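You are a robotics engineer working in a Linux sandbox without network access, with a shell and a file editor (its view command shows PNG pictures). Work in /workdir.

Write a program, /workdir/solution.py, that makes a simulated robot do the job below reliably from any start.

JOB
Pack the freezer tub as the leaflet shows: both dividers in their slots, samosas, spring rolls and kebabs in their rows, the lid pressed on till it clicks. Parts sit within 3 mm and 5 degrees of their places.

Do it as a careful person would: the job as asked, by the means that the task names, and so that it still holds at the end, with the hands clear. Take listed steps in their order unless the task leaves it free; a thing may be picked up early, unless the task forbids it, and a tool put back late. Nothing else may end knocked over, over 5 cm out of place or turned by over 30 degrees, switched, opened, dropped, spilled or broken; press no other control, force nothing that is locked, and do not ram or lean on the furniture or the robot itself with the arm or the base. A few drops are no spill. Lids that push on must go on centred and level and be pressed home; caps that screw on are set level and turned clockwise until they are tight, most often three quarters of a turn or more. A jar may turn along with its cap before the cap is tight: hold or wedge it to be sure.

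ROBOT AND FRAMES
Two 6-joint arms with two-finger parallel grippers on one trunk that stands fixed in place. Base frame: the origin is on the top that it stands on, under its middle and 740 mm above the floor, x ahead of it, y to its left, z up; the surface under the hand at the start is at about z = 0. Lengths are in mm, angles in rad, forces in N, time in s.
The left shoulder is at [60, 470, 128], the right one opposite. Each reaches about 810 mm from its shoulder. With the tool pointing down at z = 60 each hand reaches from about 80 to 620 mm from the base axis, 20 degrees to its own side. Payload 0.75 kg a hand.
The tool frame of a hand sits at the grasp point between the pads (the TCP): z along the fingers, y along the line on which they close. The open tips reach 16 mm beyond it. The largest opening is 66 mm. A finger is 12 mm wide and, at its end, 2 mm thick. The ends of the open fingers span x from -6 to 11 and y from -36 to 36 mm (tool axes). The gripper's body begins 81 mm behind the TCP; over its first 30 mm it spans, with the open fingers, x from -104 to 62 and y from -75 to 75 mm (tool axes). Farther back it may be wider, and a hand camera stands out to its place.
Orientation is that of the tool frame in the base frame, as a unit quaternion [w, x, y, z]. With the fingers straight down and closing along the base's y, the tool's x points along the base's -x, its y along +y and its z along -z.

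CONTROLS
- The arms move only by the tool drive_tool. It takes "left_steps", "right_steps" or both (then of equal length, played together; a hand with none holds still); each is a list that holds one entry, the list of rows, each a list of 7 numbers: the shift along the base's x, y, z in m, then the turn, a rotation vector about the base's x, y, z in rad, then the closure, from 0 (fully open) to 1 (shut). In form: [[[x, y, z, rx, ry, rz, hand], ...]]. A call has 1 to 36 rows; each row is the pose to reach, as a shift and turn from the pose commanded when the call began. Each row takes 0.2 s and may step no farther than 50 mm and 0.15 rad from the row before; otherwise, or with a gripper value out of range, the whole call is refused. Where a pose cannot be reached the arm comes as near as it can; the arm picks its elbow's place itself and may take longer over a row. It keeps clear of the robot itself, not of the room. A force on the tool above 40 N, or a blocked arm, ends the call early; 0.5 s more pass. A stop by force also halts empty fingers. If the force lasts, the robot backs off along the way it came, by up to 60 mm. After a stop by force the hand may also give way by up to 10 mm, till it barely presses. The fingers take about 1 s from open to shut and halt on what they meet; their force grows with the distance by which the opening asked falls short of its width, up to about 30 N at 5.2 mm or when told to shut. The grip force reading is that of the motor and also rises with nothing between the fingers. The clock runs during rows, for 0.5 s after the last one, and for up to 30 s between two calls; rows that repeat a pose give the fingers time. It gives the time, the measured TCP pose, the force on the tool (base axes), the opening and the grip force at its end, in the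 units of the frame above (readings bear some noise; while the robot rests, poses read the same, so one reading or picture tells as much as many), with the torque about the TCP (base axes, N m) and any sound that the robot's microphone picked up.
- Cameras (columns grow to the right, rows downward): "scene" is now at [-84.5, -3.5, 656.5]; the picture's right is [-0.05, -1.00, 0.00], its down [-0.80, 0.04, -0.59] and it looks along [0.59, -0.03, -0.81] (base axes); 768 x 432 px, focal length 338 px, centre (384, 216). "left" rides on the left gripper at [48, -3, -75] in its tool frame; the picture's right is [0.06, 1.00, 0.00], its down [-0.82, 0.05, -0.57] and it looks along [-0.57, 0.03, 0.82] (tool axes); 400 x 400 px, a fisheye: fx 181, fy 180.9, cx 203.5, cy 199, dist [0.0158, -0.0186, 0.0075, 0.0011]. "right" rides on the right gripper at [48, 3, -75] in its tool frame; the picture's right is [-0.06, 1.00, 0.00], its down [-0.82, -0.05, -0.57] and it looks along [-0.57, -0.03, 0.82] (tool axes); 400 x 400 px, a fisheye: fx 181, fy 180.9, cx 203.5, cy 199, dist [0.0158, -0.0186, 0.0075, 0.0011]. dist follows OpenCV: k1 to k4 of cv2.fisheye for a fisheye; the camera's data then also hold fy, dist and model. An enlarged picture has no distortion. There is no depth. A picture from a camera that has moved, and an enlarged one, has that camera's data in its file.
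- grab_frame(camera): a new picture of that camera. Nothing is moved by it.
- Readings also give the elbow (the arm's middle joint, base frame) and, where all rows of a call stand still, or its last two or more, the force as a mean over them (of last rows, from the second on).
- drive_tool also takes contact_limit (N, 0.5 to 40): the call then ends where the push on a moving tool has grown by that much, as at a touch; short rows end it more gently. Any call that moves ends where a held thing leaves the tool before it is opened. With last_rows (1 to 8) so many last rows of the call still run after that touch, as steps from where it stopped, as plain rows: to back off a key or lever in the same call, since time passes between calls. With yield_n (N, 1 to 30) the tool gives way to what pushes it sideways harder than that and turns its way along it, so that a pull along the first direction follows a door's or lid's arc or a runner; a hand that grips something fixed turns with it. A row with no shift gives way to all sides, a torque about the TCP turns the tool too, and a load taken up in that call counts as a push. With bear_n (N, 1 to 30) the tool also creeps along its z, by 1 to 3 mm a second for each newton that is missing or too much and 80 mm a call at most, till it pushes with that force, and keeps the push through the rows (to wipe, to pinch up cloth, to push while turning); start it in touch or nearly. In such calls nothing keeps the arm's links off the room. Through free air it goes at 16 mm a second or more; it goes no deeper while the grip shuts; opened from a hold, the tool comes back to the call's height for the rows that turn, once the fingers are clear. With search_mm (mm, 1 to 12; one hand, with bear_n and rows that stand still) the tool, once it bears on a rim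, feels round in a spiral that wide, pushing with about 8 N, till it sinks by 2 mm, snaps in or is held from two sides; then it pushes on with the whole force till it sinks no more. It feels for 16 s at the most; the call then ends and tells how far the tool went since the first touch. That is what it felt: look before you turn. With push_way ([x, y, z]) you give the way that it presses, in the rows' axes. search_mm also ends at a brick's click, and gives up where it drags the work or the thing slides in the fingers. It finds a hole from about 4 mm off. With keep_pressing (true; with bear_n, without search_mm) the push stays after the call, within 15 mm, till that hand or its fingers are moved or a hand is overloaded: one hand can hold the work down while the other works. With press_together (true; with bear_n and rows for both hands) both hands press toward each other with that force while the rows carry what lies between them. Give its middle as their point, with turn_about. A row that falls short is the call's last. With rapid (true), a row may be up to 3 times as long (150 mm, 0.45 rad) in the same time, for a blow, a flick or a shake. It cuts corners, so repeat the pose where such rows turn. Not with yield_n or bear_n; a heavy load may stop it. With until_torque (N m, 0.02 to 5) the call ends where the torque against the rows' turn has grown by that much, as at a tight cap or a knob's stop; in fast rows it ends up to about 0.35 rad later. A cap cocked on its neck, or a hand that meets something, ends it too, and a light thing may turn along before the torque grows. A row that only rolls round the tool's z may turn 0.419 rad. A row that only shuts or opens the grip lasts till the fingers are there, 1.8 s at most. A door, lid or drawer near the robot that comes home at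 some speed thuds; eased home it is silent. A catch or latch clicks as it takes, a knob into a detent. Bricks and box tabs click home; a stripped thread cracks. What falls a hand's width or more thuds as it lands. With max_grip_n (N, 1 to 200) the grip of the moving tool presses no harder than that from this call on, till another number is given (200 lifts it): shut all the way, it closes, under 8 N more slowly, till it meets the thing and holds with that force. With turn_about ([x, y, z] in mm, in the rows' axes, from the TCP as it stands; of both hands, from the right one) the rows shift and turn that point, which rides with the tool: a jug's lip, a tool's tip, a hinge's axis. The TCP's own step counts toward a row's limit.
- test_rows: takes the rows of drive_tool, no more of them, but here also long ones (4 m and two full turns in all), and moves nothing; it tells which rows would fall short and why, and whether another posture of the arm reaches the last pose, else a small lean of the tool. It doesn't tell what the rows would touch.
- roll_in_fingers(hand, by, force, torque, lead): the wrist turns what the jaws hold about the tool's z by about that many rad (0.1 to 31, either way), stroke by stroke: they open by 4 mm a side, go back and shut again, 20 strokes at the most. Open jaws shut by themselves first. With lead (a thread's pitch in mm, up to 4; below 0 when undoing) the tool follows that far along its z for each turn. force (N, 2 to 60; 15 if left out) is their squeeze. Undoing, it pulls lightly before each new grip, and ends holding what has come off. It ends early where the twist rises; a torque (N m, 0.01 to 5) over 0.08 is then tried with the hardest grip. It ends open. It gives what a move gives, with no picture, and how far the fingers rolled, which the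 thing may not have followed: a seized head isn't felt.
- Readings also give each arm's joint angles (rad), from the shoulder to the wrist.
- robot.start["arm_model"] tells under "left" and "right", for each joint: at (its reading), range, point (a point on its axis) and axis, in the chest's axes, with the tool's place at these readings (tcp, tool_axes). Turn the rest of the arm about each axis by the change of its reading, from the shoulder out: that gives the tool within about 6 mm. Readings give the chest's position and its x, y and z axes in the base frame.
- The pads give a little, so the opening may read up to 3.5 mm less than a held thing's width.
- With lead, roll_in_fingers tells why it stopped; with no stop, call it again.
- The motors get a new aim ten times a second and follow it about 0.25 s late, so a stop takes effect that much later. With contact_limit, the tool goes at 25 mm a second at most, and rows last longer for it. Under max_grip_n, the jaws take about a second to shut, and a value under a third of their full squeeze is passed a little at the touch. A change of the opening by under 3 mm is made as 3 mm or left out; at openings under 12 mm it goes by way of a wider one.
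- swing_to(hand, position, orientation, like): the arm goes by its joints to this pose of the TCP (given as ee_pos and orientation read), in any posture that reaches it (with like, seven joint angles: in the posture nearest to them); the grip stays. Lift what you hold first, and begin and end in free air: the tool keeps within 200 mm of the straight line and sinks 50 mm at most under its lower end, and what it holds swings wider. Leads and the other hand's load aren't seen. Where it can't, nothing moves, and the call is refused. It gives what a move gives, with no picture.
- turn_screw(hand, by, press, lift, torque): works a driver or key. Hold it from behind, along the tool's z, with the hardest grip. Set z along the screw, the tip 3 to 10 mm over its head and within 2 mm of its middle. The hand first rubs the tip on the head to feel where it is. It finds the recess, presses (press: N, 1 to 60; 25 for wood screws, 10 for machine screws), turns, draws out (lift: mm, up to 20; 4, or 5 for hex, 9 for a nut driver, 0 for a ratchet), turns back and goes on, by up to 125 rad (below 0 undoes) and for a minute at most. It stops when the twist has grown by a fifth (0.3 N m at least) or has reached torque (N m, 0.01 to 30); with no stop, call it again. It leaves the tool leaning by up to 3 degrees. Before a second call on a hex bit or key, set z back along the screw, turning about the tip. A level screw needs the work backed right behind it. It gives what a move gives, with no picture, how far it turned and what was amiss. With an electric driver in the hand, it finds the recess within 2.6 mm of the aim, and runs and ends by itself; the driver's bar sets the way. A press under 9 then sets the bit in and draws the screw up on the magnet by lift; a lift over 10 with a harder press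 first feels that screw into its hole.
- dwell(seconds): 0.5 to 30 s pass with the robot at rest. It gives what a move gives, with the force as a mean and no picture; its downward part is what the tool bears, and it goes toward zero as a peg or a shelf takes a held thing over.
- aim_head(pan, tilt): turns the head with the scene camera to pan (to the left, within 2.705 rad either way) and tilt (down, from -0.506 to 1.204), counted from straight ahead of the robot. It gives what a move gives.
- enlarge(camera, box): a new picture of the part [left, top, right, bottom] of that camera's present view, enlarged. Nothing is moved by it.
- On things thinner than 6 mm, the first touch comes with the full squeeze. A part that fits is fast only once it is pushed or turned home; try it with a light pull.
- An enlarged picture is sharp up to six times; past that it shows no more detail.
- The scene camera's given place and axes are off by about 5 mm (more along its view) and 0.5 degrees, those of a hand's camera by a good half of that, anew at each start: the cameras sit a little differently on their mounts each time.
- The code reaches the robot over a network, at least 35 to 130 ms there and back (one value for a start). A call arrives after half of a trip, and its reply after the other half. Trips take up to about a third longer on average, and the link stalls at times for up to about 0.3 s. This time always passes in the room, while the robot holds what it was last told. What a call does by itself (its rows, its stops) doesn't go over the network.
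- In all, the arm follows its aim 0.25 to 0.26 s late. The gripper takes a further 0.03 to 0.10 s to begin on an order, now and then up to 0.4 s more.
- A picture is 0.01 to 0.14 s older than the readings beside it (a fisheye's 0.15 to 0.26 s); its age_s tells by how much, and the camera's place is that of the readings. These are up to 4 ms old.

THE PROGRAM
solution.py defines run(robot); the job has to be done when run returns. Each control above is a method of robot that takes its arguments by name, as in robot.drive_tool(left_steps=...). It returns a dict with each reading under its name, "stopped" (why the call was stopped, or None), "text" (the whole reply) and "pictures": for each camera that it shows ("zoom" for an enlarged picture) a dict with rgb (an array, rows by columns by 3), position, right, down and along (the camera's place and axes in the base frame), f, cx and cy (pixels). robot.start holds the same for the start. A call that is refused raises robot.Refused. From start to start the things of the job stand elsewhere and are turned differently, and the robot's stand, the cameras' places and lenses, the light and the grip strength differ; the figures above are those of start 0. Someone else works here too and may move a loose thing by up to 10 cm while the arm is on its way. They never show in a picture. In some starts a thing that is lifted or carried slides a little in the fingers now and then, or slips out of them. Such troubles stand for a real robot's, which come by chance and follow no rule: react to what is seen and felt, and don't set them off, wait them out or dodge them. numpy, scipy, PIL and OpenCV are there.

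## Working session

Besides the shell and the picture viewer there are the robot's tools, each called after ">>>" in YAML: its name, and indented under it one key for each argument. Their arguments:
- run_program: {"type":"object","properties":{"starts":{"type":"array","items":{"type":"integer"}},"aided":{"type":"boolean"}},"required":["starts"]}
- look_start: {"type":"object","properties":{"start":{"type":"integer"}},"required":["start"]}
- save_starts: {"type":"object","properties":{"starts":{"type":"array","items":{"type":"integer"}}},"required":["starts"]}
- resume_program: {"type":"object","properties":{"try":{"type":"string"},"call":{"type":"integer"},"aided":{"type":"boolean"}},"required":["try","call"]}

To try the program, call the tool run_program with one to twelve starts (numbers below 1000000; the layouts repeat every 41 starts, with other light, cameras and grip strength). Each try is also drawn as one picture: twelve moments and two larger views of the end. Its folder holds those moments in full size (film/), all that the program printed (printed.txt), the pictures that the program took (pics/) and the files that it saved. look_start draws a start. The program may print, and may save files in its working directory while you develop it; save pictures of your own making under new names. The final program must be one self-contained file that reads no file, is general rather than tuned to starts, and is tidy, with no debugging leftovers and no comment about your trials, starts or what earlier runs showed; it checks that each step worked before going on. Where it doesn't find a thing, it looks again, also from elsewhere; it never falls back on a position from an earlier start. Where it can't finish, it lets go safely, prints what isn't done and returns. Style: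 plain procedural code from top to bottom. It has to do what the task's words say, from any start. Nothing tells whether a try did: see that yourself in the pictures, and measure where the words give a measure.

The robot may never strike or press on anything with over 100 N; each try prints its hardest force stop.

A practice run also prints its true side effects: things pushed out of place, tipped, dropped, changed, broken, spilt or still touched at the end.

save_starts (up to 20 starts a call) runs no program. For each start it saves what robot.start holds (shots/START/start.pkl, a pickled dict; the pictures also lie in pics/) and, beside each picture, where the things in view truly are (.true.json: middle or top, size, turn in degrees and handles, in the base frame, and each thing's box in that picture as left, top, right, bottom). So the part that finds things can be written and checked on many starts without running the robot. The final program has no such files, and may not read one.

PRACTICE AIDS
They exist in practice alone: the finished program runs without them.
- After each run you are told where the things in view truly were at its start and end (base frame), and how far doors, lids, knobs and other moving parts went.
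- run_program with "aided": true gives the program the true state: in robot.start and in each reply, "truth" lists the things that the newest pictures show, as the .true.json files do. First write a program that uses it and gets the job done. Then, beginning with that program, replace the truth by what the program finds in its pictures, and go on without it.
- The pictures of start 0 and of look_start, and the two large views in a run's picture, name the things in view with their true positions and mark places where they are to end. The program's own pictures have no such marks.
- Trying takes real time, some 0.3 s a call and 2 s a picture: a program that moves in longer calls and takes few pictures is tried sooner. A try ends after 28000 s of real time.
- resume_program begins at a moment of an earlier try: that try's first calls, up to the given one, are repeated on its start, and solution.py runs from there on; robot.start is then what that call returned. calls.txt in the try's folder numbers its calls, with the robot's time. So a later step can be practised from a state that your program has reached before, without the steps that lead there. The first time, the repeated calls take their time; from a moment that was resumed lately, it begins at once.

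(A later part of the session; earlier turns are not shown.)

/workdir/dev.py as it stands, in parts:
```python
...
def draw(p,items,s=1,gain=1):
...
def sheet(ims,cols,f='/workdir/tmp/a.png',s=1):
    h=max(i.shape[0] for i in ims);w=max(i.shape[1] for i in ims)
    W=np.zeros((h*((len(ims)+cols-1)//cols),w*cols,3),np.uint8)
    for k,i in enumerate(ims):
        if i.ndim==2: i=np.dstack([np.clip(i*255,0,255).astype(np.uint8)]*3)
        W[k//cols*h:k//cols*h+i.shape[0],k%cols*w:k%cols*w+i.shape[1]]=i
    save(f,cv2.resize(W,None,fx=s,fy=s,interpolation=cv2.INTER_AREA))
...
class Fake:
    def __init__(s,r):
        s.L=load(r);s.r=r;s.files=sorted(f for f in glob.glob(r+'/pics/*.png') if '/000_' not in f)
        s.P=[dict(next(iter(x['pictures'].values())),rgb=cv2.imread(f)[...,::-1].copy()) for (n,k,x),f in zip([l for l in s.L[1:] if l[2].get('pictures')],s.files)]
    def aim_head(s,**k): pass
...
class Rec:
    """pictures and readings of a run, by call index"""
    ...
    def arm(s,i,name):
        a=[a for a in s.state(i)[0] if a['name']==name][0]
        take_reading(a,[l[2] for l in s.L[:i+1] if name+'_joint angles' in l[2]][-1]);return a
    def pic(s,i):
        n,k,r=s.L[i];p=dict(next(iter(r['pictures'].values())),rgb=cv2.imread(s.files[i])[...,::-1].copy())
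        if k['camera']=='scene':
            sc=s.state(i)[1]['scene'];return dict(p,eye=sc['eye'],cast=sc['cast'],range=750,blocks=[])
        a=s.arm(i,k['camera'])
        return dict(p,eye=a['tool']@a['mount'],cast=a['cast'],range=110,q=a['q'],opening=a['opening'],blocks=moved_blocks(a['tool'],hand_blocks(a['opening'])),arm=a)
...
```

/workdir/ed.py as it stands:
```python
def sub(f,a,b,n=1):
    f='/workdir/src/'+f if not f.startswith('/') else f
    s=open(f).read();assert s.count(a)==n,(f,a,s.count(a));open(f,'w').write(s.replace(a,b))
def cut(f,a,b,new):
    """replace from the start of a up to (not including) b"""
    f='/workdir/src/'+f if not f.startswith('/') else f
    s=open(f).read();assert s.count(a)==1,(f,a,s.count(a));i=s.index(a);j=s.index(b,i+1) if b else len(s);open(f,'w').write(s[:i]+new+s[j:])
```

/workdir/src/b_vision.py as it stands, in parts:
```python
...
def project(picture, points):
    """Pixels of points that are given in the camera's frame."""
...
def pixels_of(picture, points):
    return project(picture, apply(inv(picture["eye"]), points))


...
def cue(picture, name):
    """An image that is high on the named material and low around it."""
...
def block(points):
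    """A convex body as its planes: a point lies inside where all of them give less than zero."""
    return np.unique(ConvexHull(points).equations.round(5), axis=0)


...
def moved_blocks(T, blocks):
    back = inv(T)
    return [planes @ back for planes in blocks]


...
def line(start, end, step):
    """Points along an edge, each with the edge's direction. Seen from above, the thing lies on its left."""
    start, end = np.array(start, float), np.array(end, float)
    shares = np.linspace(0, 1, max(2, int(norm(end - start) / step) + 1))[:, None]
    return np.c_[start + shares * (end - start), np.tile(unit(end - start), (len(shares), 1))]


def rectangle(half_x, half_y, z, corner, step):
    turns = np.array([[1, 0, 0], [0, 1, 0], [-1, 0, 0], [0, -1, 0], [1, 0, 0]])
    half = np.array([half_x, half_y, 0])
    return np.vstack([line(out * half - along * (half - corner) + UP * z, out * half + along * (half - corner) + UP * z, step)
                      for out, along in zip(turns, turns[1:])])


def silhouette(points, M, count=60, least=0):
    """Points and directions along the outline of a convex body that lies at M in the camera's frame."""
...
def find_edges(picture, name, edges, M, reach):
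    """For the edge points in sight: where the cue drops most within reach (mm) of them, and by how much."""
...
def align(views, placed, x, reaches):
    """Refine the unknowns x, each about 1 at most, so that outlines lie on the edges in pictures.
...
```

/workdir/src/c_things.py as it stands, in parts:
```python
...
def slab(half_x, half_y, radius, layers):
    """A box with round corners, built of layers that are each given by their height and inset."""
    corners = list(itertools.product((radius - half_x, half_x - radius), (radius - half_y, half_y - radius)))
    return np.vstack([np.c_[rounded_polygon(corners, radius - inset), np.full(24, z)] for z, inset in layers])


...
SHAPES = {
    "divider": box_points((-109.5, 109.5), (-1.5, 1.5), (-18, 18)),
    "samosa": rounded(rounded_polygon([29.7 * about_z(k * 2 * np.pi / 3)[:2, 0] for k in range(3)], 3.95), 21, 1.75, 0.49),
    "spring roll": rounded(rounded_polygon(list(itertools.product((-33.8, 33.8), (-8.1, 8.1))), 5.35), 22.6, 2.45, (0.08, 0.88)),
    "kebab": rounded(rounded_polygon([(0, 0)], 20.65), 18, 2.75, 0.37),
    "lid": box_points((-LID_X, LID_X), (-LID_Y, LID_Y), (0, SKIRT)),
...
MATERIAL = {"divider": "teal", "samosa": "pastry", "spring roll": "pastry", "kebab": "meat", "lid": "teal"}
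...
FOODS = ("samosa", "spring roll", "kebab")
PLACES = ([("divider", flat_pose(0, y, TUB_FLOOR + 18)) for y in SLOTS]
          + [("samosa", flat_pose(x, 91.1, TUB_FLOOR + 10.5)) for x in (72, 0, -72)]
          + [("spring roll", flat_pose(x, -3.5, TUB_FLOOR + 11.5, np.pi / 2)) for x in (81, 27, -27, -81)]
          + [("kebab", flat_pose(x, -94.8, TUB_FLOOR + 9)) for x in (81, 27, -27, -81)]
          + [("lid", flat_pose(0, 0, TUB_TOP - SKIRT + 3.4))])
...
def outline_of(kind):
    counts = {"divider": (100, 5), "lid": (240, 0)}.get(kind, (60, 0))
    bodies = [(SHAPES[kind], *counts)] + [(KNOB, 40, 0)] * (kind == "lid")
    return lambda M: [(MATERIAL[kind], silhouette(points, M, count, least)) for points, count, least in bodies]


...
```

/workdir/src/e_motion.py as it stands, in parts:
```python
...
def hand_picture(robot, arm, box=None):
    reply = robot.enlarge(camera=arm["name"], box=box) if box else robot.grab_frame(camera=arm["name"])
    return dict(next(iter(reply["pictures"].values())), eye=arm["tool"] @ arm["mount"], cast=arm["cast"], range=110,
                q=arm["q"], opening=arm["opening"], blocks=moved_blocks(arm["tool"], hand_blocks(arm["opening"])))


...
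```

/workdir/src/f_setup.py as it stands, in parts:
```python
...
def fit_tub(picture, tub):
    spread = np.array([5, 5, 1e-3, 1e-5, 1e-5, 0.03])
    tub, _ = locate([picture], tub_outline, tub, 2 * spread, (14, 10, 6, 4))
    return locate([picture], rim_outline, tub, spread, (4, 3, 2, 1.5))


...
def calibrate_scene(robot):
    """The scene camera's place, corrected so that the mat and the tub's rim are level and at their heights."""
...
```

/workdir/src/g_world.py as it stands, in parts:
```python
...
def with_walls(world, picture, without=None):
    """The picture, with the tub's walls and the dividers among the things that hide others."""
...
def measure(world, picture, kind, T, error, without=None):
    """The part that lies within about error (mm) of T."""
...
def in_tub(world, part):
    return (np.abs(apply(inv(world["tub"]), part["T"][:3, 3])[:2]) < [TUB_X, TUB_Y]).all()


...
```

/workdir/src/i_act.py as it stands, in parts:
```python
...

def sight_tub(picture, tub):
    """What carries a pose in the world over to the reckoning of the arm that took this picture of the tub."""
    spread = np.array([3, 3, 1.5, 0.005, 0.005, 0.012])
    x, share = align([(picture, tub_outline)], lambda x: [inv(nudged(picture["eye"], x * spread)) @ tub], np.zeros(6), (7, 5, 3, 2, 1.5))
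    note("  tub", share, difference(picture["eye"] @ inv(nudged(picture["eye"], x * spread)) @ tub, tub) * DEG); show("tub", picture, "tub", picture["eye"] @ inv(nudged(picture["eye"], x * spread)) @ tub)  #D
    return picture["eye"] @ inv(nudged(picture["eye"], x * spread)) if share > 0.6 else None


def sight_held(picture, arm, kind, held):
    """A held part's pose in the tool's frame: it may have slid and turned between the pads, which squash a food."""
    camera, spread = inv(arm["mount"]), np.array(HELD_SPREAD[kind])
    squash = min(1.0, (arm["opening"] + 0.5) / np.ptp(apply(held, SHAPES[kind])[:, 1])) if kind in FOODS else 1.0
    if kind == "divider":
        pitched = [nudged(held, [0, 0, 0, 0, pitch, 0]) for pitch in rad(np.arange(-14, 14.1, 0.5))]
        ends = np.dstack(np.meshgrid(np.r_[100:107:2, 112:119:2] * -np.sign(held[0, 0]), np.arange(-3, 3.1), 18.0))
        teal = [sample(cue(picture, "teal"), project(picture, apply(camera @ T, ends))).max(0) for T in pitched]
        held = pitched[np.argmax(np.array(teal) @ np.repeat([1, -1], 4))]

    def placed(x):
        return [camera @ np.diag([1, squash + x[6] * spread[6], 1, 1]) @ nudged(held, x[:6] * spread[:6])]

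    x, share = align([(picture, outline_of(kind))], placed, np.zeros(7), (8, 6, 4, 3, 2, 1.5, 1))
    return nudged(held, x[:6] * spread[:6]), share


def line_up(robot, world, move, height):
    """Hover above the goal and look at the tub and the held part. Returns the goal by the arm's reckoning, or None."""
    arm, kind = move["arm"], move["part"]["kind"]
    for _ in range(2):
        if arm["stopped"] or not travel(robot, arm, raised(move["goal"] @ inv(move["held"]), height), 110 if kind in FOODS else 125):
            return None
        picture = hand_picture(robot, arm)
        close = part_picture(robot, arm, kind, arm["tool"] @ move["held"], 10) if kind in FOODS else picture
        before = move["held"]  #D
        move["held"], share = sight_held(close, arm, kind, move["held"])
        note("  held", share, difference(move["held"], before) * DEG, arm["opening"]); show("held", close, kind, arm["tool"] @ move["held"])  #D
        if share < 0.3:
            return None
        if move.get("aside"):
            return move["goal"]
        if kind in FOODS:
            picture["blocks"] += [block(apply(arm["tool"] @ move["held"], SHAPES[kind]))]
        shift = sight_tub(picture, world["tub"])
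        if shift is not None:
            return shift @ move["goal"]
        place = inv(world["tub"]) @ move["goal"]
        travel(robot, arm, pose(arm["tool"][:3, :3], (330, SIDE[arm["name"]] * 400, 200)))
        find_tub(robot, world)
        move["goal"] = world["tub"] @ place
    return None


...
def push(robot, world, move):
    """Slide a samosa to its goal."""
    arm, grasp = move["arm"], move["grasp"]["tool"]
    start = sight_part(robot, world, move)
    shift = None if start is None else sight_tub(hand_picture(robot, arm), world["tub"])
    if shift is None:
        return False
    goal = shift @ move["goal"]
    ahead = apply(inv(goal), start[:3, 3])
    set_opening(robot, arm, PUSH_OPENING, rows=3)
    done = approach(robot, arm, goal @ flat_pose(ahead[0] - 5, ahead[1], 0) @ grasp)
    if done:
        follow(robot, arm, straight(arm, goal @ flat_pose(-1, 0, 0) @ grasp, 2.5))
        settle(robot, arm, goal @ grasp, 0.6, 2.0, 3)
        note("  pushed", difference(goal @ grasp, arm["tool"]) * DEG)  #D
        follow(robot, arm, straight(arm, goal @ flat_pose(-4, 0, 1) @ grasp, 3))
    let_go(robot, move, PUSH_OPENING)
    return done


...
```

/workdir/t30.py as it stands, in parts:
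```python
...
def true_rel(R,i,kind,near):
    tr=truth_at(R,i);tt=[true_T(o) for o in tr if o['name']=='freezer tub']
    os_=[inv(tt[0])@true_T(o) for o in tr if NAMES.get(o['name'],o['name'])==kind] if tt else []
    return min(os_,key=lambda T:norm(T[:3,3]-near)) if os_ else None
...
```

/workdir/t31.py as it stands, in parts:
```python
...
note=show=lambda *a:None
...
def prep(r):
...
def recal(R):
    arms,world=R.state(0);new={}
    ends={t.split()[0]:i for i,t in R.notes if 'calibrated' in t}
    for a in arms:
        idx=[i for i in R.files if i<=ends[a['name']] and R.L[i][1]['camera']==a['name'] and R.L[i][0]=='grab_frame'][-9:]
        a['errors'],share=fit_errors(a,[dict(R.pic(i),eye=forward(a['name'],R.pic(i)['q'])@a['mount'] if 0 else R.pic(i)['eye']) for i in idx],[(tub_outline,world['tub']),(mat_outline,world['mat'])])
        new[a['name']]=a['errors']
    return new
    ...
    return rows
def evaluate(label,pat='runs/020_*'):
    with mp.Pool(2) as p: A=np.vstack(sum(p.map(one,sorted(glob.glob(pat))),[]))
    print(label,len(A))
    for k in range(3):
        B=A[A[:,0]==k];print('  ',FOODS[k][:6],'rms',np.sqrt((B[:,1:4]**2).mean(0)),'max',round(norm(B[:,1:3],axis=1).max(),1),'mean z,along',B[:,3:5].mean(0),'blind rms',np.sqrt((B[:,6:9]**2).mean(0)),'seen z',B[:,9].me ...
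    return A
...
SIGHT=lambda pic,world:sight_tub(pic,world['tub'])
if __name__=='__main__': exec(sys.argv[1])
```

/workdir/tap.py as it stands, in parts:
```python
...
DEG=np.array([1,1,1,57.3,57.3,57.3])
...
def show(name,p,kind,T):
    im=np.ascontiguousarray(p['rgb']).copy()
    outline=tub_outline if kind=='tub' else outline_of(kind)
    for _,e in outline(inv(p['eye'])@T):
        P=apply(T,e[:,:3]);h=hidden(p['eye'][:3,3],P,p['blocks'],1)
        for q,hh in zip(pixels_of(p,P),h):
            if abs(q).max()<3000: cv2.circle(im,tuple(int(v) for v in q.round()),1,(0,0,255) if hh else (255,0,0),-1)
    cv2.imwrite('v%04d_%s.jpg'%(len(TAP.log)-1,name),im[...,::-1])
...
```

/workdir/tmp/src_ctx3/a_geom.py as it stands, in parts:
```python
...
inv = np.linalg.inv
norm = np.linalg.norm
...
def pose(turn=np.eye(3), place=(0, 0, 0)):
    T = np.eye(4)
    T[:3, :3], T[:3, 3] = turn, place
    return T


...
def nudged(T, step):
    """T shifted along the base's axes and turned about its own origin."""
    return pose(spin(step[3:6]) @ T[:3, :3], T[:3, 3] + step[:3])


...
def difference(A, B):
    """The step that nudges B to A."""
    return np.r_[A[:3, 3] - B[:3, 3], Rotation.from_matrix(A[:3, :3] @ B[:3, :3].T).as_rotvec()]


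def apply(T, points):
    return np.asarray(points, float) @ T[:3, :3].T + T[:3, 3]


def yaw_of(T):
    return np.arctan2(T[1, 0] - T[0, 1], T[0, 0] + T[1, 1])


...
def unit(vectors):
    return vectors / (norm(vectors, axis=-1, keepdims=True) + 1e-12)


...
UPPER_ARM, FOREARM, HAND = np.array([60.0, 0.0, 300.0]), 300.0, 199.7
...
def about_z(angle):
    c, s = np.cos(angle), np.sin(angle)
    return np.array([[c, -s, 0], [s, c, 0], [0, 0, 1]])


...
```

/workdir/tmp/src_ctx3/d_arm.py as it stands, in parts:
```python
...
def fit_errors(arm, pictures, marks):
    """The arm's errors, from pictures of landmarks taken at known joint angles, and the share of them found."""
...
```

View /workdir/tmp/a.png

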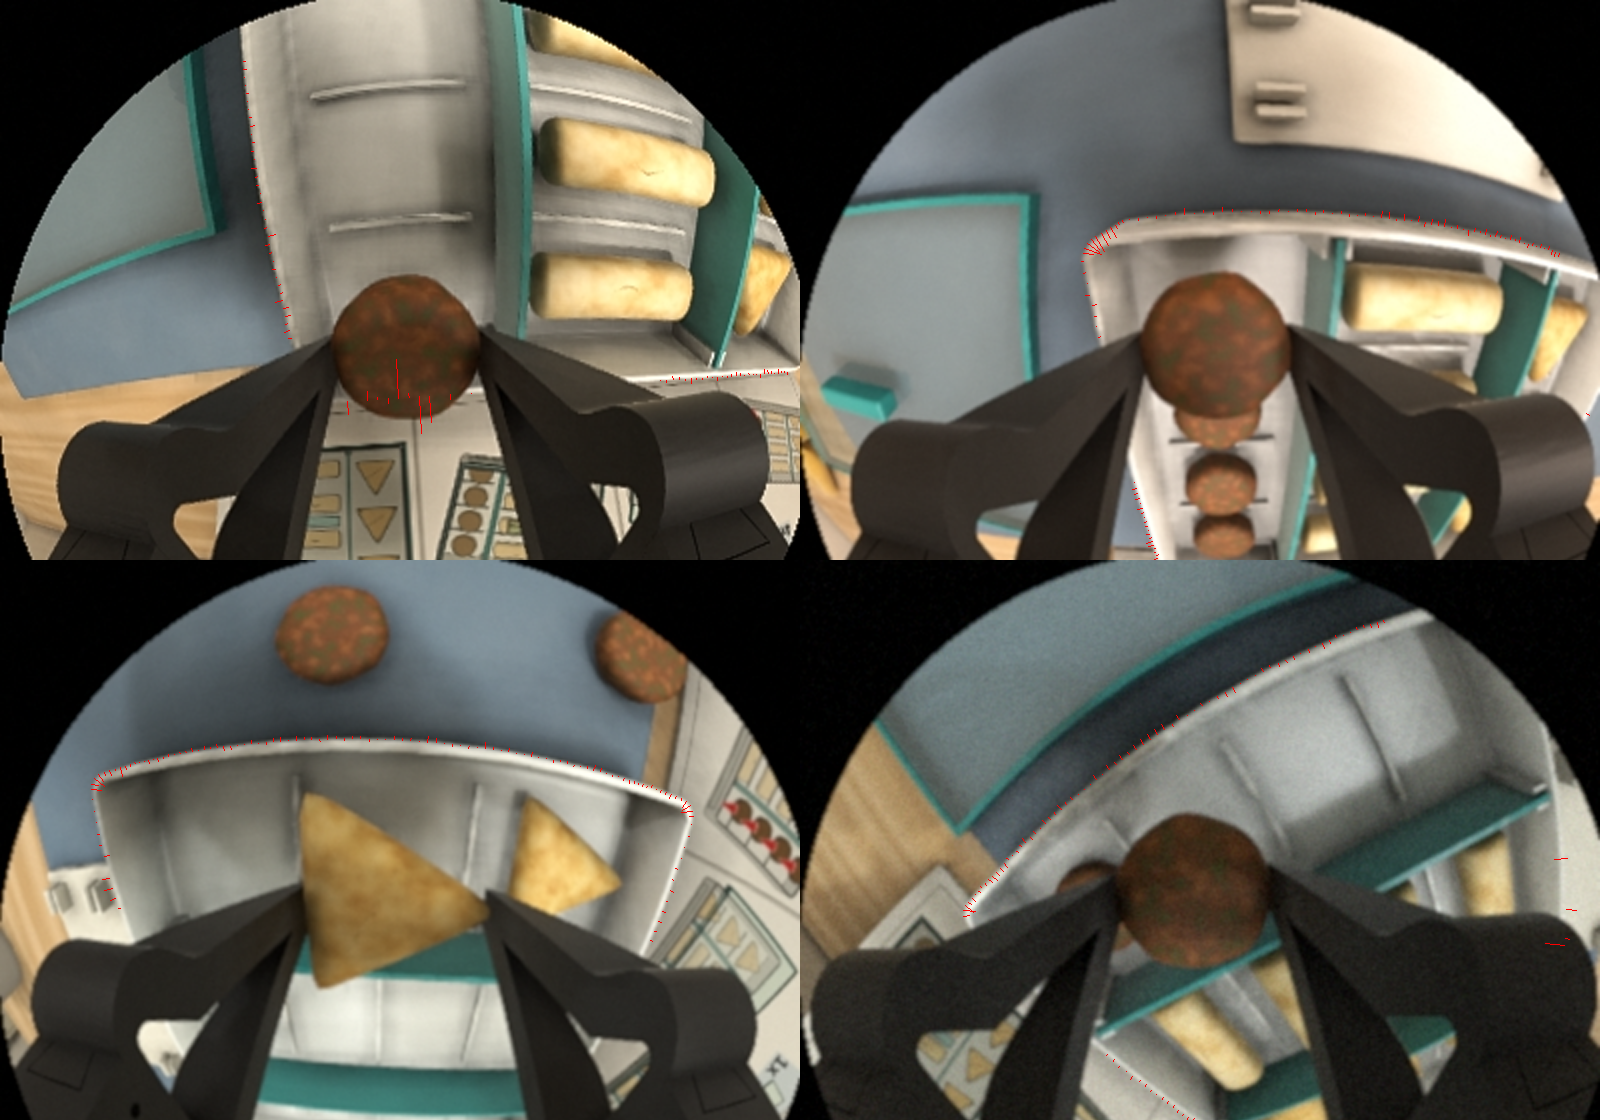

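```bash
cd /workdir; cat > t32.py <<'E'
# full offline replay: scene calibration, arm calibration, look before placing, checks after placing
from dev import *
from t30 import moves,nums,true_rel
from t31 import prep
import os,dev,multiprocessing as mp
dev.note=dev.show=lambda *a:None;dev.DEG=np.ones(6)
class Play:
    def __init__(s,R): s.R=R;s.idx=[i for i in sorted(R.files) if R.L[i][1]['camera']=='scene']
    def aim_head(s,**k): pass
    def nxt(s,key):
        i=s.idx.pop(0);return {'pictures':{key:dict(next(iter(s.R.L[i][2]['pictures'].values())),rgb=cv2.imread(s.R.files[i])[...,::-1].copy())}}
    def grab_frame(s,**k): return s.nxt('scene')
    def enlarge(s,**k): return s.nxt('zoom')
def one(r):
    R=Rec(r);rows=[];ms=prep(r)
    scene,mat,tub,_=calibrate_scene(Play(R));st=R.state;arms0,w0=st(0)
    ends={t.split()[0]:i for i,t in R.notes if 'calibrated' in t};new={}
    for a in arms0:
        idx=[i for i in R.files if i<=ends[a['name']] and R.L[i][1]['camera']==a['name'] and R.L[i][0]=='grab_frame'][-9:]
        tub=dev.fit_tub(dict(R.pic(ends[a['name']]),eye=scene['eye']),w0['tub'])[0]
        new[a['name']]=fit_errors(a,[R.pic(i) for i in idx],[(dev.tub_outline,tub),(mat_outline,mat)])[0]
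    cache={}
    def state(i):
        arms,w=st(i);k=max([int(f[-8:-4]) for f in R.states if int(f[-8:-4])<=i],default=int(R.states[0][-8:-4]))
        for a in arms: a['errors']=new[a['name']]
        w['scene']=scene;w['mat']=mat
        if k not in cache:
            cache[k]=w['tub'];cache[k]=dev.fit_tub(R.pic(k-2),w['tub'])[0]
        for p in w['parts']: p['T']=cache[k]@inv(w['tub'])@p['T']
        w['tub']=cache[k];return arms,w
    R.state=state
    for m in ms:
        arms,world=R.state(m['i']);part=world['parts'][m['k']];kind=m['kind'];T=m['start']
        seen=dev.measure(world,R.pic(m['seen'][0]),kind,T,9,part)['T']
        T=pose(about_z(0 if kind=='kebab' else yaw_of(seen)-yaw_of(T))@T[:3,:3],seen[:3,3])
        held=inv(R.arm(m['gripped'][0],m['arm'])['tool'])@T;held[1,3]=inv(m['grasp']['tool'])[1,3]
        ih=m['held'][0];close,pic=R.pic(ih),R.pic(ih-1);arm=close['arm']
        held,s1=dev.sight_held(close,arm,kind,held)
        part['T']=arm['tool']@held
        shift=SIGHT(pic,world)
        if shift is None: print('none',r,ih);continue
        e=(inv(shift@world['tub'])@arm['tool']@held-m['true'])[:3,3]
        ray=unit((arm['tool']@held-pic['eye'])[:3,3]*[1,1,0])
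        k=min(int(f[-8:-4]) for f in R.states if int(f[-8:-4])>ih);_,w2=R.state(k);true=true_rel(R,k-2,kind,PLACES[m['n']][1][:3,3])
        p2=min([p for p in w2['parts'] if p['kind']==kind],key=lambda p:norm((inv(w2['tub'])@p['T']-true)[:3,3]))
        es=(inv(w2['tub'])@dev.measure(w2,R.pic(k-2),kind,p2['T'],4,p2)['T']-true)[:3,3];eh=np.full(4,np.nan)
        if 'inspect' in m:
            ii=m['inspect'][0];sh=SIGHT(R.pic(ii-1),w2);p=R.pic(ii)
            if sh is not None:
                p=dict(p,eye=inv(sh)@p['eye'],blocks=moved_blocks(inv(sh),p['blocks']))
                eh=(inv(w2['tub'])@dev.measure(w2,p,kind,p2['T'],6,p2)['T']-true)[:3,3];eh=np.r_[eh,eh@ray]
        rows.append(np.r_[FOODS.index(kind),e,e@ray,es,eh,(seen-m['start'])[2,3],int(r.split('start')[1]),ih,m['n']])
    return rows
def evaluate(label,pat='runs/020_*'):
    with mp.Pool(2) as p: A=np.vstack(sum(p.map(one,sorted(glob.glob(pat))),[]))
    print(label,len(A));f=lambda v:' '.join('%.2f'%x for x in v);rms=lambda B:f(np.sqrt(np.nanmean(B**2,0)))+' max %.1f'%np.nanmax(norm(B[:,:2],axis=1))
    for k in range(3):
        B=A[A[:,0]==k];print(' ',FOODS[k][:6],'LOOK',rms(B[:,1:4]),'z,along',f(B[:,3:5].mean(0)),'| SCENE',rms(B[:,5:7]),'mean',f(B[:,5:7].mean(0)),'| HAND',rms(B[:,8:10]),'z,along',f(np.nanmean(B[:,10:12],0)),'| seen z %.1f'%B[:,12].mean())
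    return A
def SIGHT(picture,world): return dev.sight_tub(picture,world)
if __name__=='__main__': exec(sys.argv[1])
E
python - <<'E'
from ed import *
cut('i_act.py','def sight_tub','def sight_held','''def sight_tub(picture, world):
    """What carries a pose in the world over to the reckoning of the arm that took this picture of the tub, or None."""
    spread, tub = np.array([3, 3, 1.5, 0.005, 0.005, 0.012]), world["tub"]
    foods = [block(apply(part["T"], SHAPES[part["kind"]])) for part in world["parts"] if part["kind"] in FOODS and in_tub(world, part)]
    picture = dict(picture, blocks=picture["blocks"] + foods)
    views, places = [(picture, tub_outline)], [tub]
    for part in world["parts"]:
        if part["kind"] == "divider" and part.get("seated"):
            views.append((with_walls(world, picture, part), outline_of("divider")))
            places.append(min((tub @ place for _, place in PLACES[:2]), key=lambda T: norm((T - part["T"])[:3, 3])))
    x, share = align(views, lambda x: [inv(nudged(picture["eye"], x * spread)) @ T for T in places], np.zeros(6), (7, 5, 3, 2, 1.5))
    note("  tub", share, difference(picture["eye"] @ inv(nudged(picture["eye"], x * spread)) @ tub, tub) * DEG); show("tub", picture, "tub", picture["eye"] @ inv(nudged(picture["eye"], x * spread)) @ tub)  #D
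    return picture["eye"] @ inv(nudged(picture["eye"], x * spread)) if share > 0.5 else None


''')
sub('i_act.py','sight_tub(picture, world["tub"])','sight_tub(picture, world)',2)
sub('i_act.py','sight_tub(hand_picture(robot, arm), world["tub"])','sight_tub(hand_picture(robot, arm), world)')
E
cat > tmp/e5.py <<'E'
def tubm(X,Y,Z,r):
    dev.TUB=slab(X,Y,r,[(0,min(4,r-.1)),(1.2,1.2),(4,0),(Z,0)]);dev.TUB_RIM=rectangle(X,Y,Z,8,4);evaluate(str((X,Y,Z,r)))
tubm(112.7,134.7,42,7);tubm(112.7,134.7,42,3.5);tubm(113,135,42,3.5);tubm(113.3,135.3,42,3.5)
E
time python t32.py "exec(open('tmp/e5.py').read())"
```

```text
(112.7, 134.7, 42, 7) 78
  samosa LOOK 1.00 1.28 0.81 max 2.6 z,along -0.10 0.82 | SCENE 0.73 0.69 max 1.6 mean -0.19 -0.41 | HAND 0.90 1.14 max 2.5 z,along -0.94 0.81 | seen z -0.3
  spring LOOK 0.87 0.63 0.97 max 2.3 z,along -0.51 0.08 | SCENE 1.23 0.53 max 2.4 mean 1.11 -0.38 | HAND 0.96 1.25 max 5.3 z,along -1.30 0.31 | seen z 0.2
  kebab LOOK 1.20 0.64 0.96 max 2.6 z,along -0.64 0.91 | SCENE 1.12 0.67 max 2.4 mean 0.91 -0.39 | HAND 1.42 0.85 max 2.9 z,along -1.36 1.23 | seen z 0.7
(112.7, 134.7, 42, 3.5) 78
  samosa LOOK 1.02 1.25 0.80 max 2.5 z,along -0.07 0.76 | SCENE 0.72 0.68 max 1.5 mean -0.19 -0.41 | HAND 0.95 1.12 max 2.5 z,along -0.93 0.78 | seen z -0.2
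  spring LOOK 0.79 0.62 0.95 max 1.5 z,along -0.43 0.05 | SCENE 1.23 0.53 max 2.4 mean 1.11 -0.38 | HAND 0.95 1.22 max 5.2 z,along -1.26 0.31 | seen z 0.3
  kebab LOOK 1.28 0.63 0.96 max 2.7 z,along -0.62 0.87 | SCENE 1.13 0.67 max 2.4 mean 0.91 -0.39 | HAND 1.37 0.80 max 2.8 z,along -1.26 1.02 | seen z 0.7
(113, 135, 42, 3.5) 78
  samosa LOOK 1.03 1.09 0.79 max 2.3 z,along 0.20 0.57 | SCENE 0.75 0.65 max 1.6 mean -0.28 -0.32 | HAND 0.95 0.95 max 2.2 z,along -0.61 0.54 | seen z -0.2
  spring LOOK 0.83 0.62 0.92 max 1.7 z,along -0.28 0.08 | SCENE 1.21 0.53 max 2.3 mean 1.09 -0.37 | HAND 0.94 1.24 max 5.2 z,along -1.17 0.33 | seen z 0.5
  kebab LOOK 1.21 0.62 0.77 max 2.6 z,along -0.34 0.66 | SCENE 1.14 0.72 max 2.6 mean 0.90 -0.51 | HAND 1.33 0.76 max 2.5 z,along -0.98 0.83 | seen z 1.0
(113.3, 135.3, 42, 3.5) 78
  samosa LOOK 1.04 0.97 0.90 max 2.1 z,along 0.50 0.34 | SCENE 0.77 0.62 max 1.7 mean -0.37 -0.22 | HAND 0.97 0.82 max 2.0 z,along -0.33 0.34 | seen z -0.2
  spring LOOK 0.95 0.61 0.89 max 1.8 z,along -0.11 0.12 | SCENE 1.17 0.52 max 2.3 mean 1.04 -0.37 | HAND 0.98 0.88 max 2.5 z,along -1.06 0.28 | seen z 0.6
  kebab LOOK 1.16 0.70 0.64 max 2.7 z,along -0.07 0.46 | SCENE 1.16 0.80 max 2.8 mean 0.88 -0.63 | HAND 1.35 0.77 max 2.6 z,along -0.70 0.60 | seen z 1.2
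real	1m18.248s
user	2m29.844s
sys	0m1.578s
```

```bash
cd /workdir; cat > tmp/e6.py <<'E'
ims=[];cs=[]
for r,i in (('2',548),('10',811)):
    R=Rec('runs/020_start'+r);p=R.pic(i);m=[m for m in prep('runs/020_start'+r) if m['held'][0]==i][0];w=R.state(i)[1]
    a=p['arm'];h,_=sight_held(p,a,'kebab',inv(m['grasp']['tool']))
    ims.append(draw(p,[(outline_of('kebab'),a['tool']@h)],1,1.5));cs.append(cue(p,'meat'))
    k=min(int(f[-8:-4]) for f in R.states if int(f[-8:-4])>i);p=R.pic(k-2);w=R.state(k)[1]
    for kind,n in (('kebab',10),('spring roll',6)):
        T=w['tub']@true_rel(R,k-2,kind,PLACES[n][1][:3,3]);c=pixels_of(p,T[:3,3]).astype(int);H=40 if kind=='kebab' else 66
        im=draw(p,[(outline_of(kind),T)],5,1.3)[(c[1]-H)*5:(c[1]+H)*5,(c[0]-H)*5:(c[0]+H)*5];ims.append(cv2.resize(im,(400,400),interpolation=cv2.INTER_AREA));cs.append(cv2.resize(cue(p,MATERIAL[kind])[c[1]-H:c[1]+H,c[0]-H:c[0]+H],(400,400)))
sheet(ims[:3]+cs[:3]+ims[3:]+cs[3:],6,s=.75)
E
python t32.py "exec(open('tmp/e6.py').read())"
```

```text
(no output)
```

View /workdir/tmp/a.png

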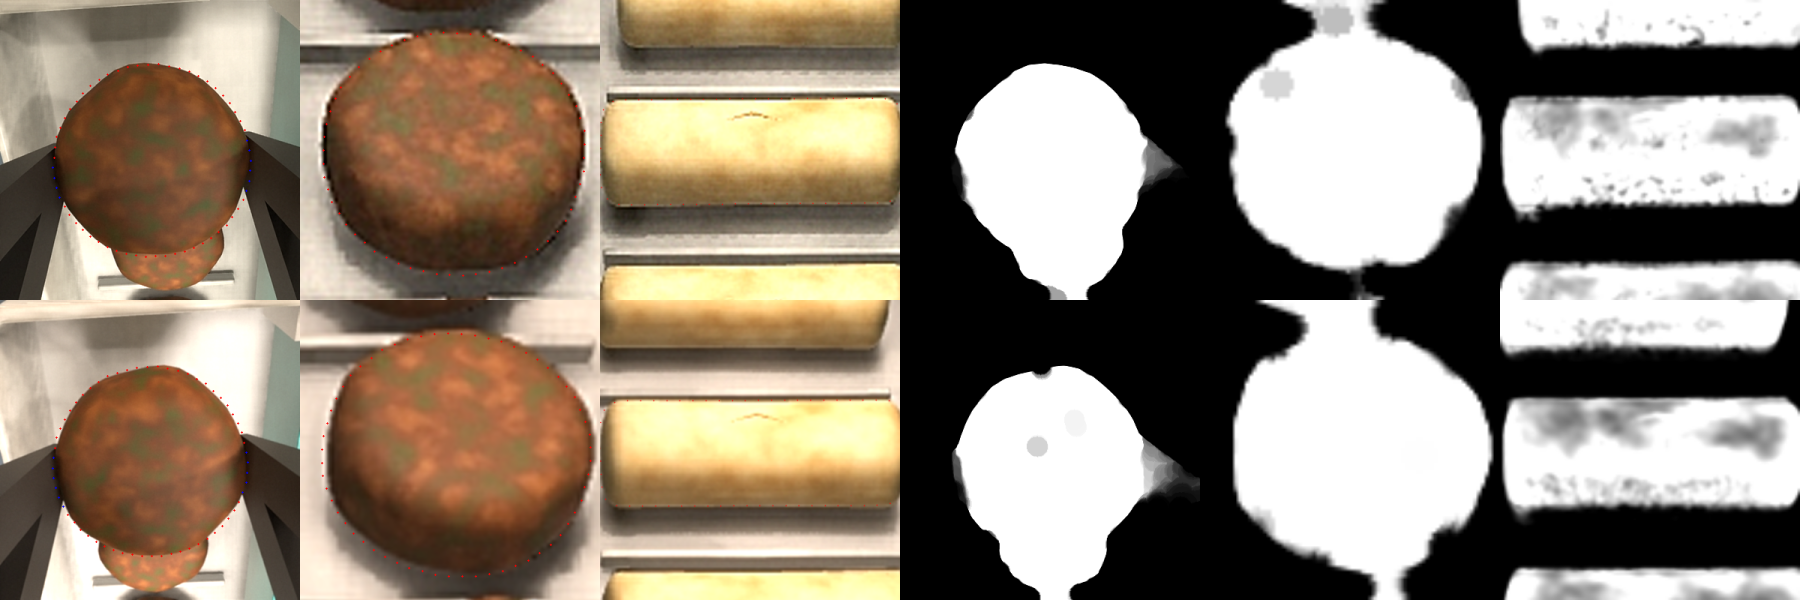

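```bash
cd /workdir; cat > tmp/e7.py <<'E'
X,Y,Z,r=113.2,135.2,42,3.5
dev.TUB=slab(X,Y,r,[(0,3.4),(1.2,1.2),(4,0),(Z,0)]);dev.TUB_RIM=rectangle(X,Y,Z,8,4)
old=dev.outline_of
def variant(lift,k):
    def outline_of(kind):
        if kind not in FOODS: return old(kind)
        P=SHAPES[kind].copy();P[:,2]=P[:,2]*k+lift*(kind!='samosa')
        return lambda M:[(MATERIAL[kind],silhouette(P,M,60,0))]
    dev.outline_of=outline_of;evaluate(str((lift,k)))
variant(0,1);variant(0.8,1);variant(0.8,.93)
E
time python t32.py "exec(open('tmp/e7.py').read())"
```

```text
(0, 1) 78
  samosa LOOK 1.04 1.00 0.86 max 2.1 z,along 0.41 0.42 | SCENE 0.76 0.63 max 1.7 mean -0.33 -0.25 | HAND 0.96 0.85 max 2.0 z,along -0.43 0.41 | seen z -0.1
  spring LOOK 0.90 0.61 0.90 max 1.8 z,along -0.18 0.10 | SCENE 1.18 0.52 max 2.2 mean 1.06 -0.37 | HAND 0.95 0.89 max 2.5 z,along -1.09 0.27 | seen z 0.5
  kebab LOOK 1.17 0.66 0.66 max 2.7 z,along -0.16 0.52 | SCENE 1.15 0.77 max 2.8 mean 0.88 -0.59 | HAND 1.35 0.75 max 2.6 z,along -0.79 0.68 | seen z 1.1
(0.8, 1) 78
  samosa LOOK 1.04 1.00 0.86 max 2.1 z,along 0.41 0.42 | SCENE 0.76 0.63 max 1.7 mean -0.33 -0.25 | HAND 0.96 0.85 max 2.0 z,along -0.43 0.41 | seen z -0.1
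  spring LOOK 0.90 0.61 1.32 max 1.8 z,along -0.97 0.09 | SCENE 0.68 0.45 max 1.6 mean 0.44 -0.29 | HAND 0.95 0.95 max 2.6 z,along -1.83 0.21 | seen z -0.2
  kebab LOOK 1.16 0.69 1.14 max 2.6 z,along -0.94 0.48 | SCENE 0.74 0.62 max 2.0 mean 0.26 -0.39 | HAND 1.34 0.80 max 2.6 z,along -1.52 0.63 | seen z 0.4
(0.8, 0.93) 78
  samosa LOOK 1.07 1.14 1.39 max 3.1 z,along 1.00 0.10 | SCENE 0.83 0.64 max 1.5 mean -0.41 -0.25 | HAND 1.01 1.00 max 2.6 z,along -0.11 0.26 | seen z 0.2
  spring LOOK 0.89 0.69 0.97 max 1.9 z,along -0.23 -0.20 | SCENE 0.76 0.46 max 2.0 mean 0.42 -0.30 | HAND 0.91 1.09 max 4.7 z,along -1.40 0.45 | seen z 0.5
  kebab LOOK 1.00 1.06 0.72 max 2.9 z,along -0.08 -0.12 | SCENE 0.60 0.63 max 1.7 mean 0.19 -0.42 | HAND 1.29 0.71 max 2.5 z,along -1.11 0.64 | seen z 1.0
real	1m3.346s
user	2m0.673s
sys	0m1.379s
```

```bash
cd /workdir; cat > tmp/e8.py <<'E'
X,Y,Z,r=113.2,135.2,42,3.5
dev.TUB=slab(X,Y,r,[(0,3.4),(1.2,1.2),(4,0),(Z,0)]);dev.TUB_RIM=rectangle(X,Y,Z,8,4)
ims=[]
for s in (10,0,2,15):
    R=Rec('runs/020_start%d'%s);k=int(R.states[-3][-8:-4]);p=R.pic(k-2);w=R.state(k)[1]
    T=dev.fit_tub(p,w['tub'])[0];M=inv(p['eye'])@T;e=np.vstack([dev.TUB_RIM,silhouette(dev.TUB,M,200)])
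    f=find_edges(p,'bright',e,M,2)
    im=cv2.resize(p['rgb'],None,fx=2,fy=2,interpolation=cv2.INTER_CUBIC)
    at=project(p,apply(M,f[:,:3]));miss=((f[:,3:5]-at)*f[:,5:7]).sum(1)
    for a,o,m,s in zip(at,f[:,5:7],miss,f[:,8]):
        if s>0.15: cv2.line(im,tuple(int(v) for v in (a*2+.5).round()),tuple(int(v) for v in (a*2+.5+o*m*12).round()),(255,0,0),2)
    print(im.shape,p['f']);ims.append(im)
sheet(ims,2,s=.6)
E
time python t32.py "exec(open('tmp/e8.py').read())"
```

```text
(864, 1536, 3) 1390.8
(864, 1536, 3) 1338.0
(864, 1536, 3) 1366.2
(864, 1536, 3) 1373.0
real	0m1.069s
user	0m1.167s
sys	0m0.084s
```

View /workdir/tmp/a.png

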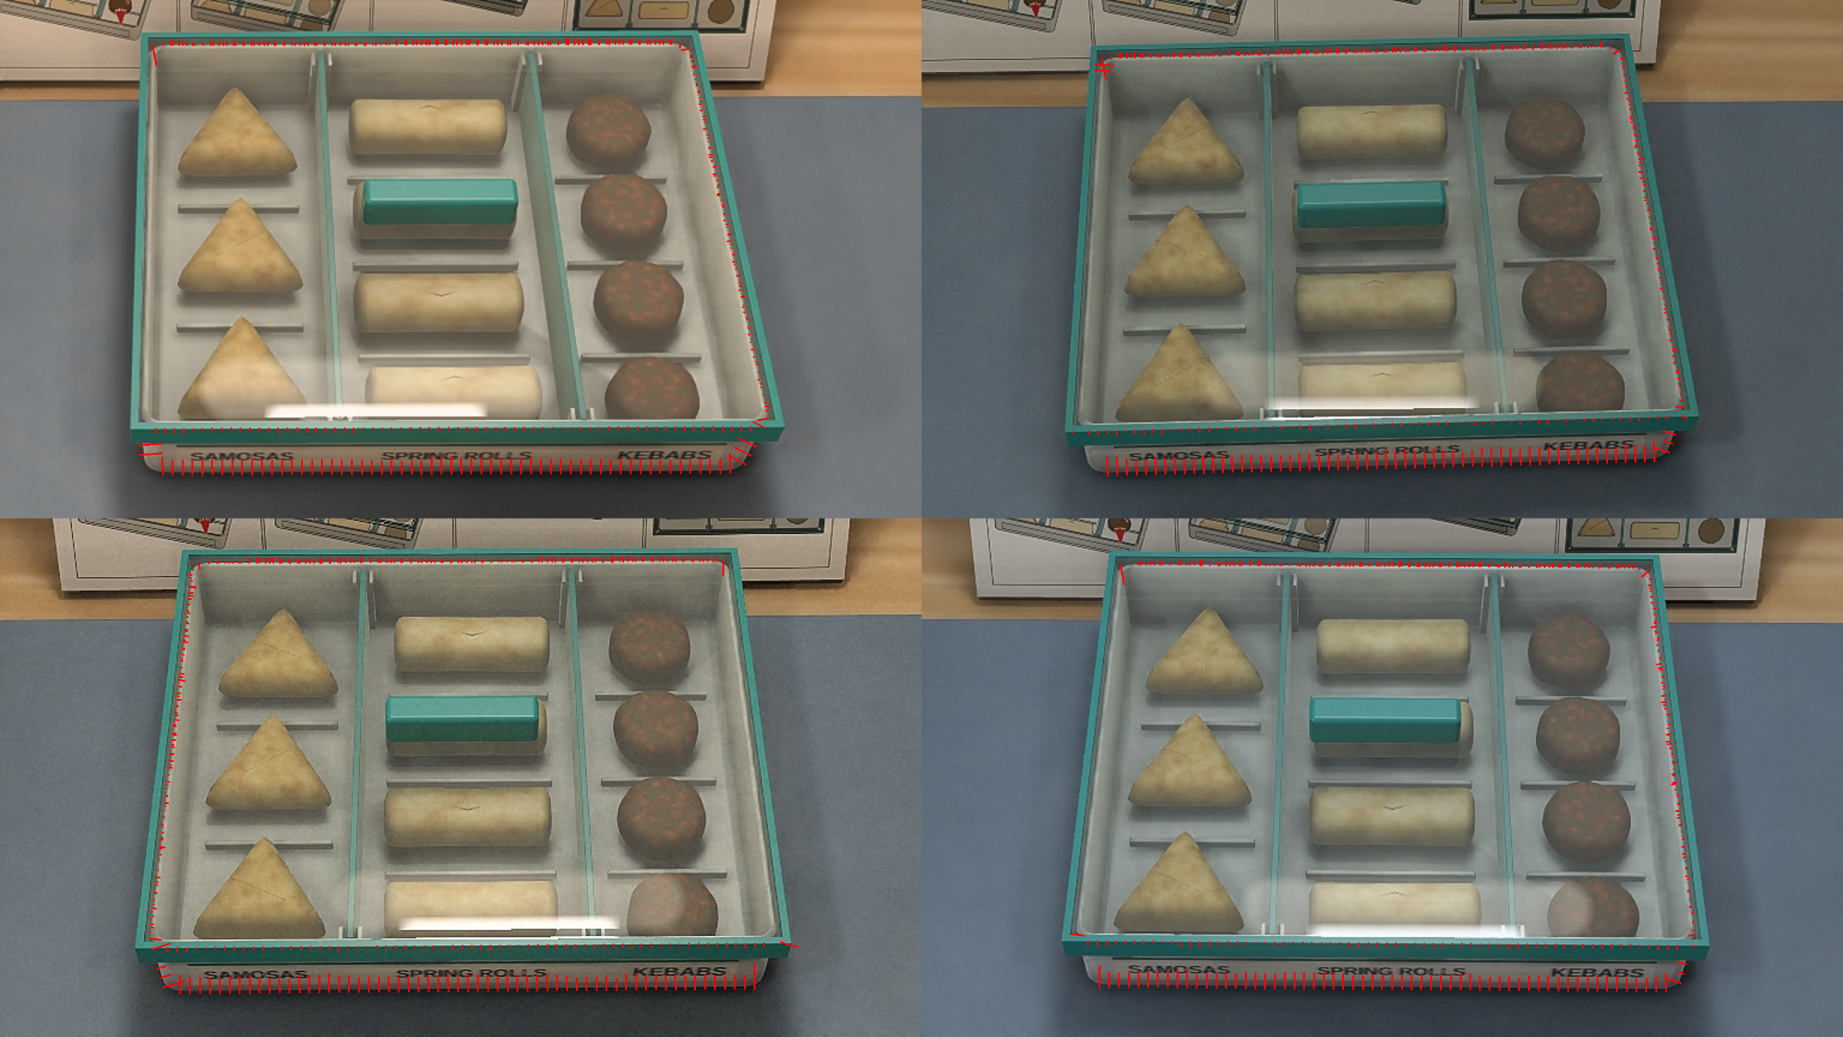

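View /workdir/runs/020_start15/film.png

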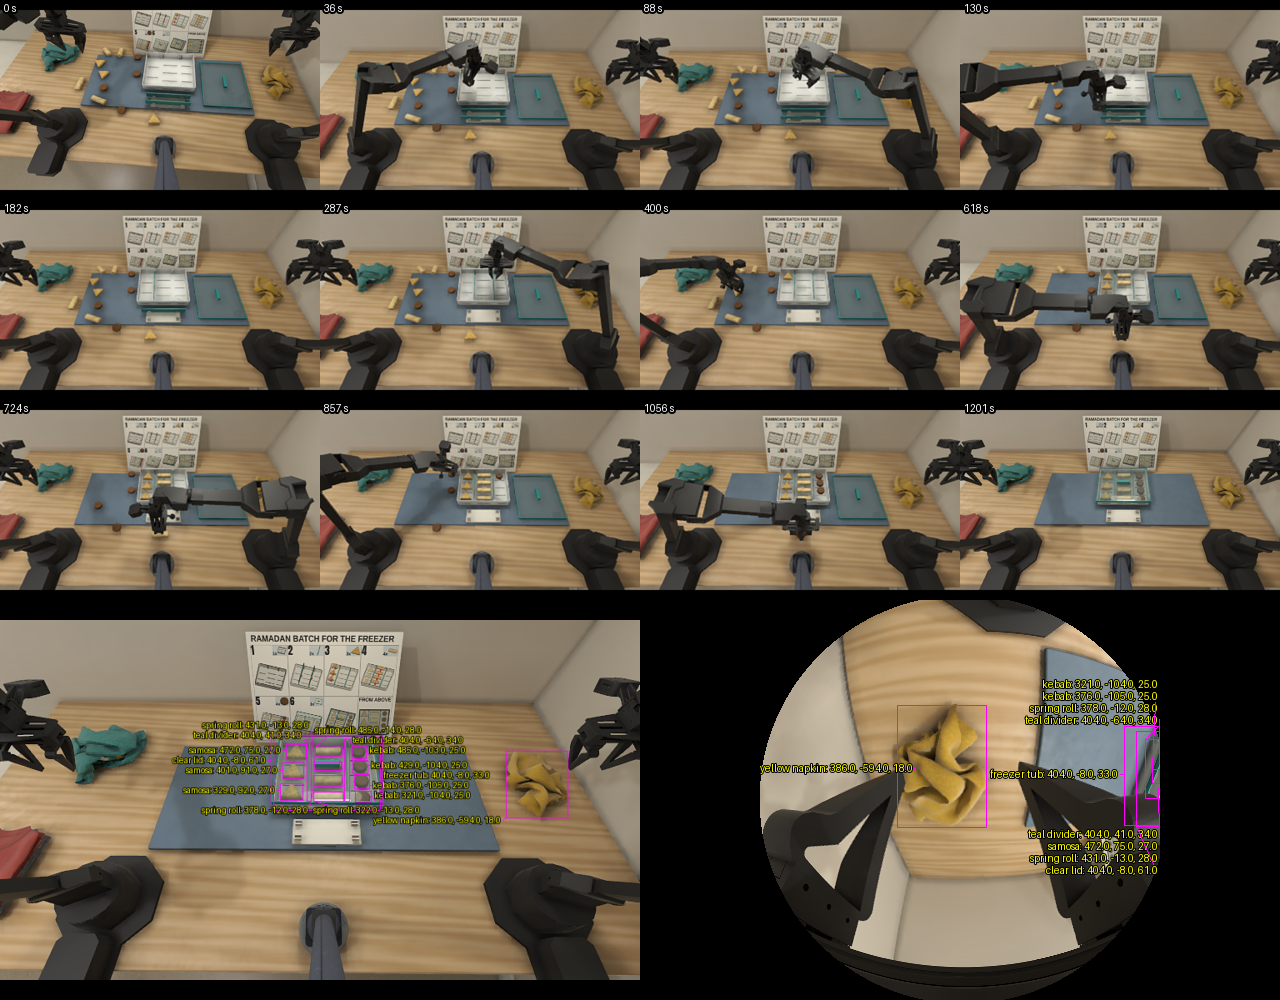

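```bash
cd /workdir; ls runs/00[1-4]*/pics | head -40; cat runs/001*/calls.txt | head -12 | cut -c1-150; ls tmp | head -40
```

```text
runs/002_start0/pics:
000_left.json
000_left.png
000_right.json
000_right.png
000_scene.json
000_scene.png
001_zoom.json
001_zoom.png
002_zoom.json
002_zoom.png
003_zoom.json
003_zoom.png
004_zoom.json
004_zoom.png
005_zoom.json
005_zoom.png
006_zoom.json
006_zoom.png
007_zoom.json
007_zoom.png
008_zoom.json
008_zoom.png
009_zoom.json
009_zoom.png
010_zoom.json
010_zoom.png
011_zoom.json
011_zoom.png

runs/003_start3/pics:
000_left.json
000_left.png
000_right.json
000_right.png
000_scene.json
000_scene.png

runs/004_start0/pics:
000_left.json
A.npy
Cx0.pkl
D.pkl
E.pkl
O.pkl
O2.pkl
a.png
b.png
cal.pkl
e1.py
e2.py
e3.py
e4.py
e5.py
e6.py
e7.py
e8.py
h15.png
h8.png
m0.png
m1.png
rect.png
s0.png
s10.png
s13.png
s15.png
s19.png
s8.png
src_ctx3cat: 'runs/001*/calls.txt': No such file or directory
```

```bash
cd /workdir; cut -c1-120 runs/002_start0/calls.txt | head -14; python - <<'E'
import cv2
print(cv2.imread('tmp/rect.png').shape)
E
```

```text
1 0.1 s enlarge
2 0.2 s enlarge
3 0.3 s enlarge
4 0.4 s enlarge
5 0.5 s enlarge
6 0.6 s enlarge
7 0.8 s enlarge
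8 0.9 s enlarge
9 1.0 s enlarge
10 1.1 s enlarge
11 1.2 s enlarge
(1016, 1192, 3)
```

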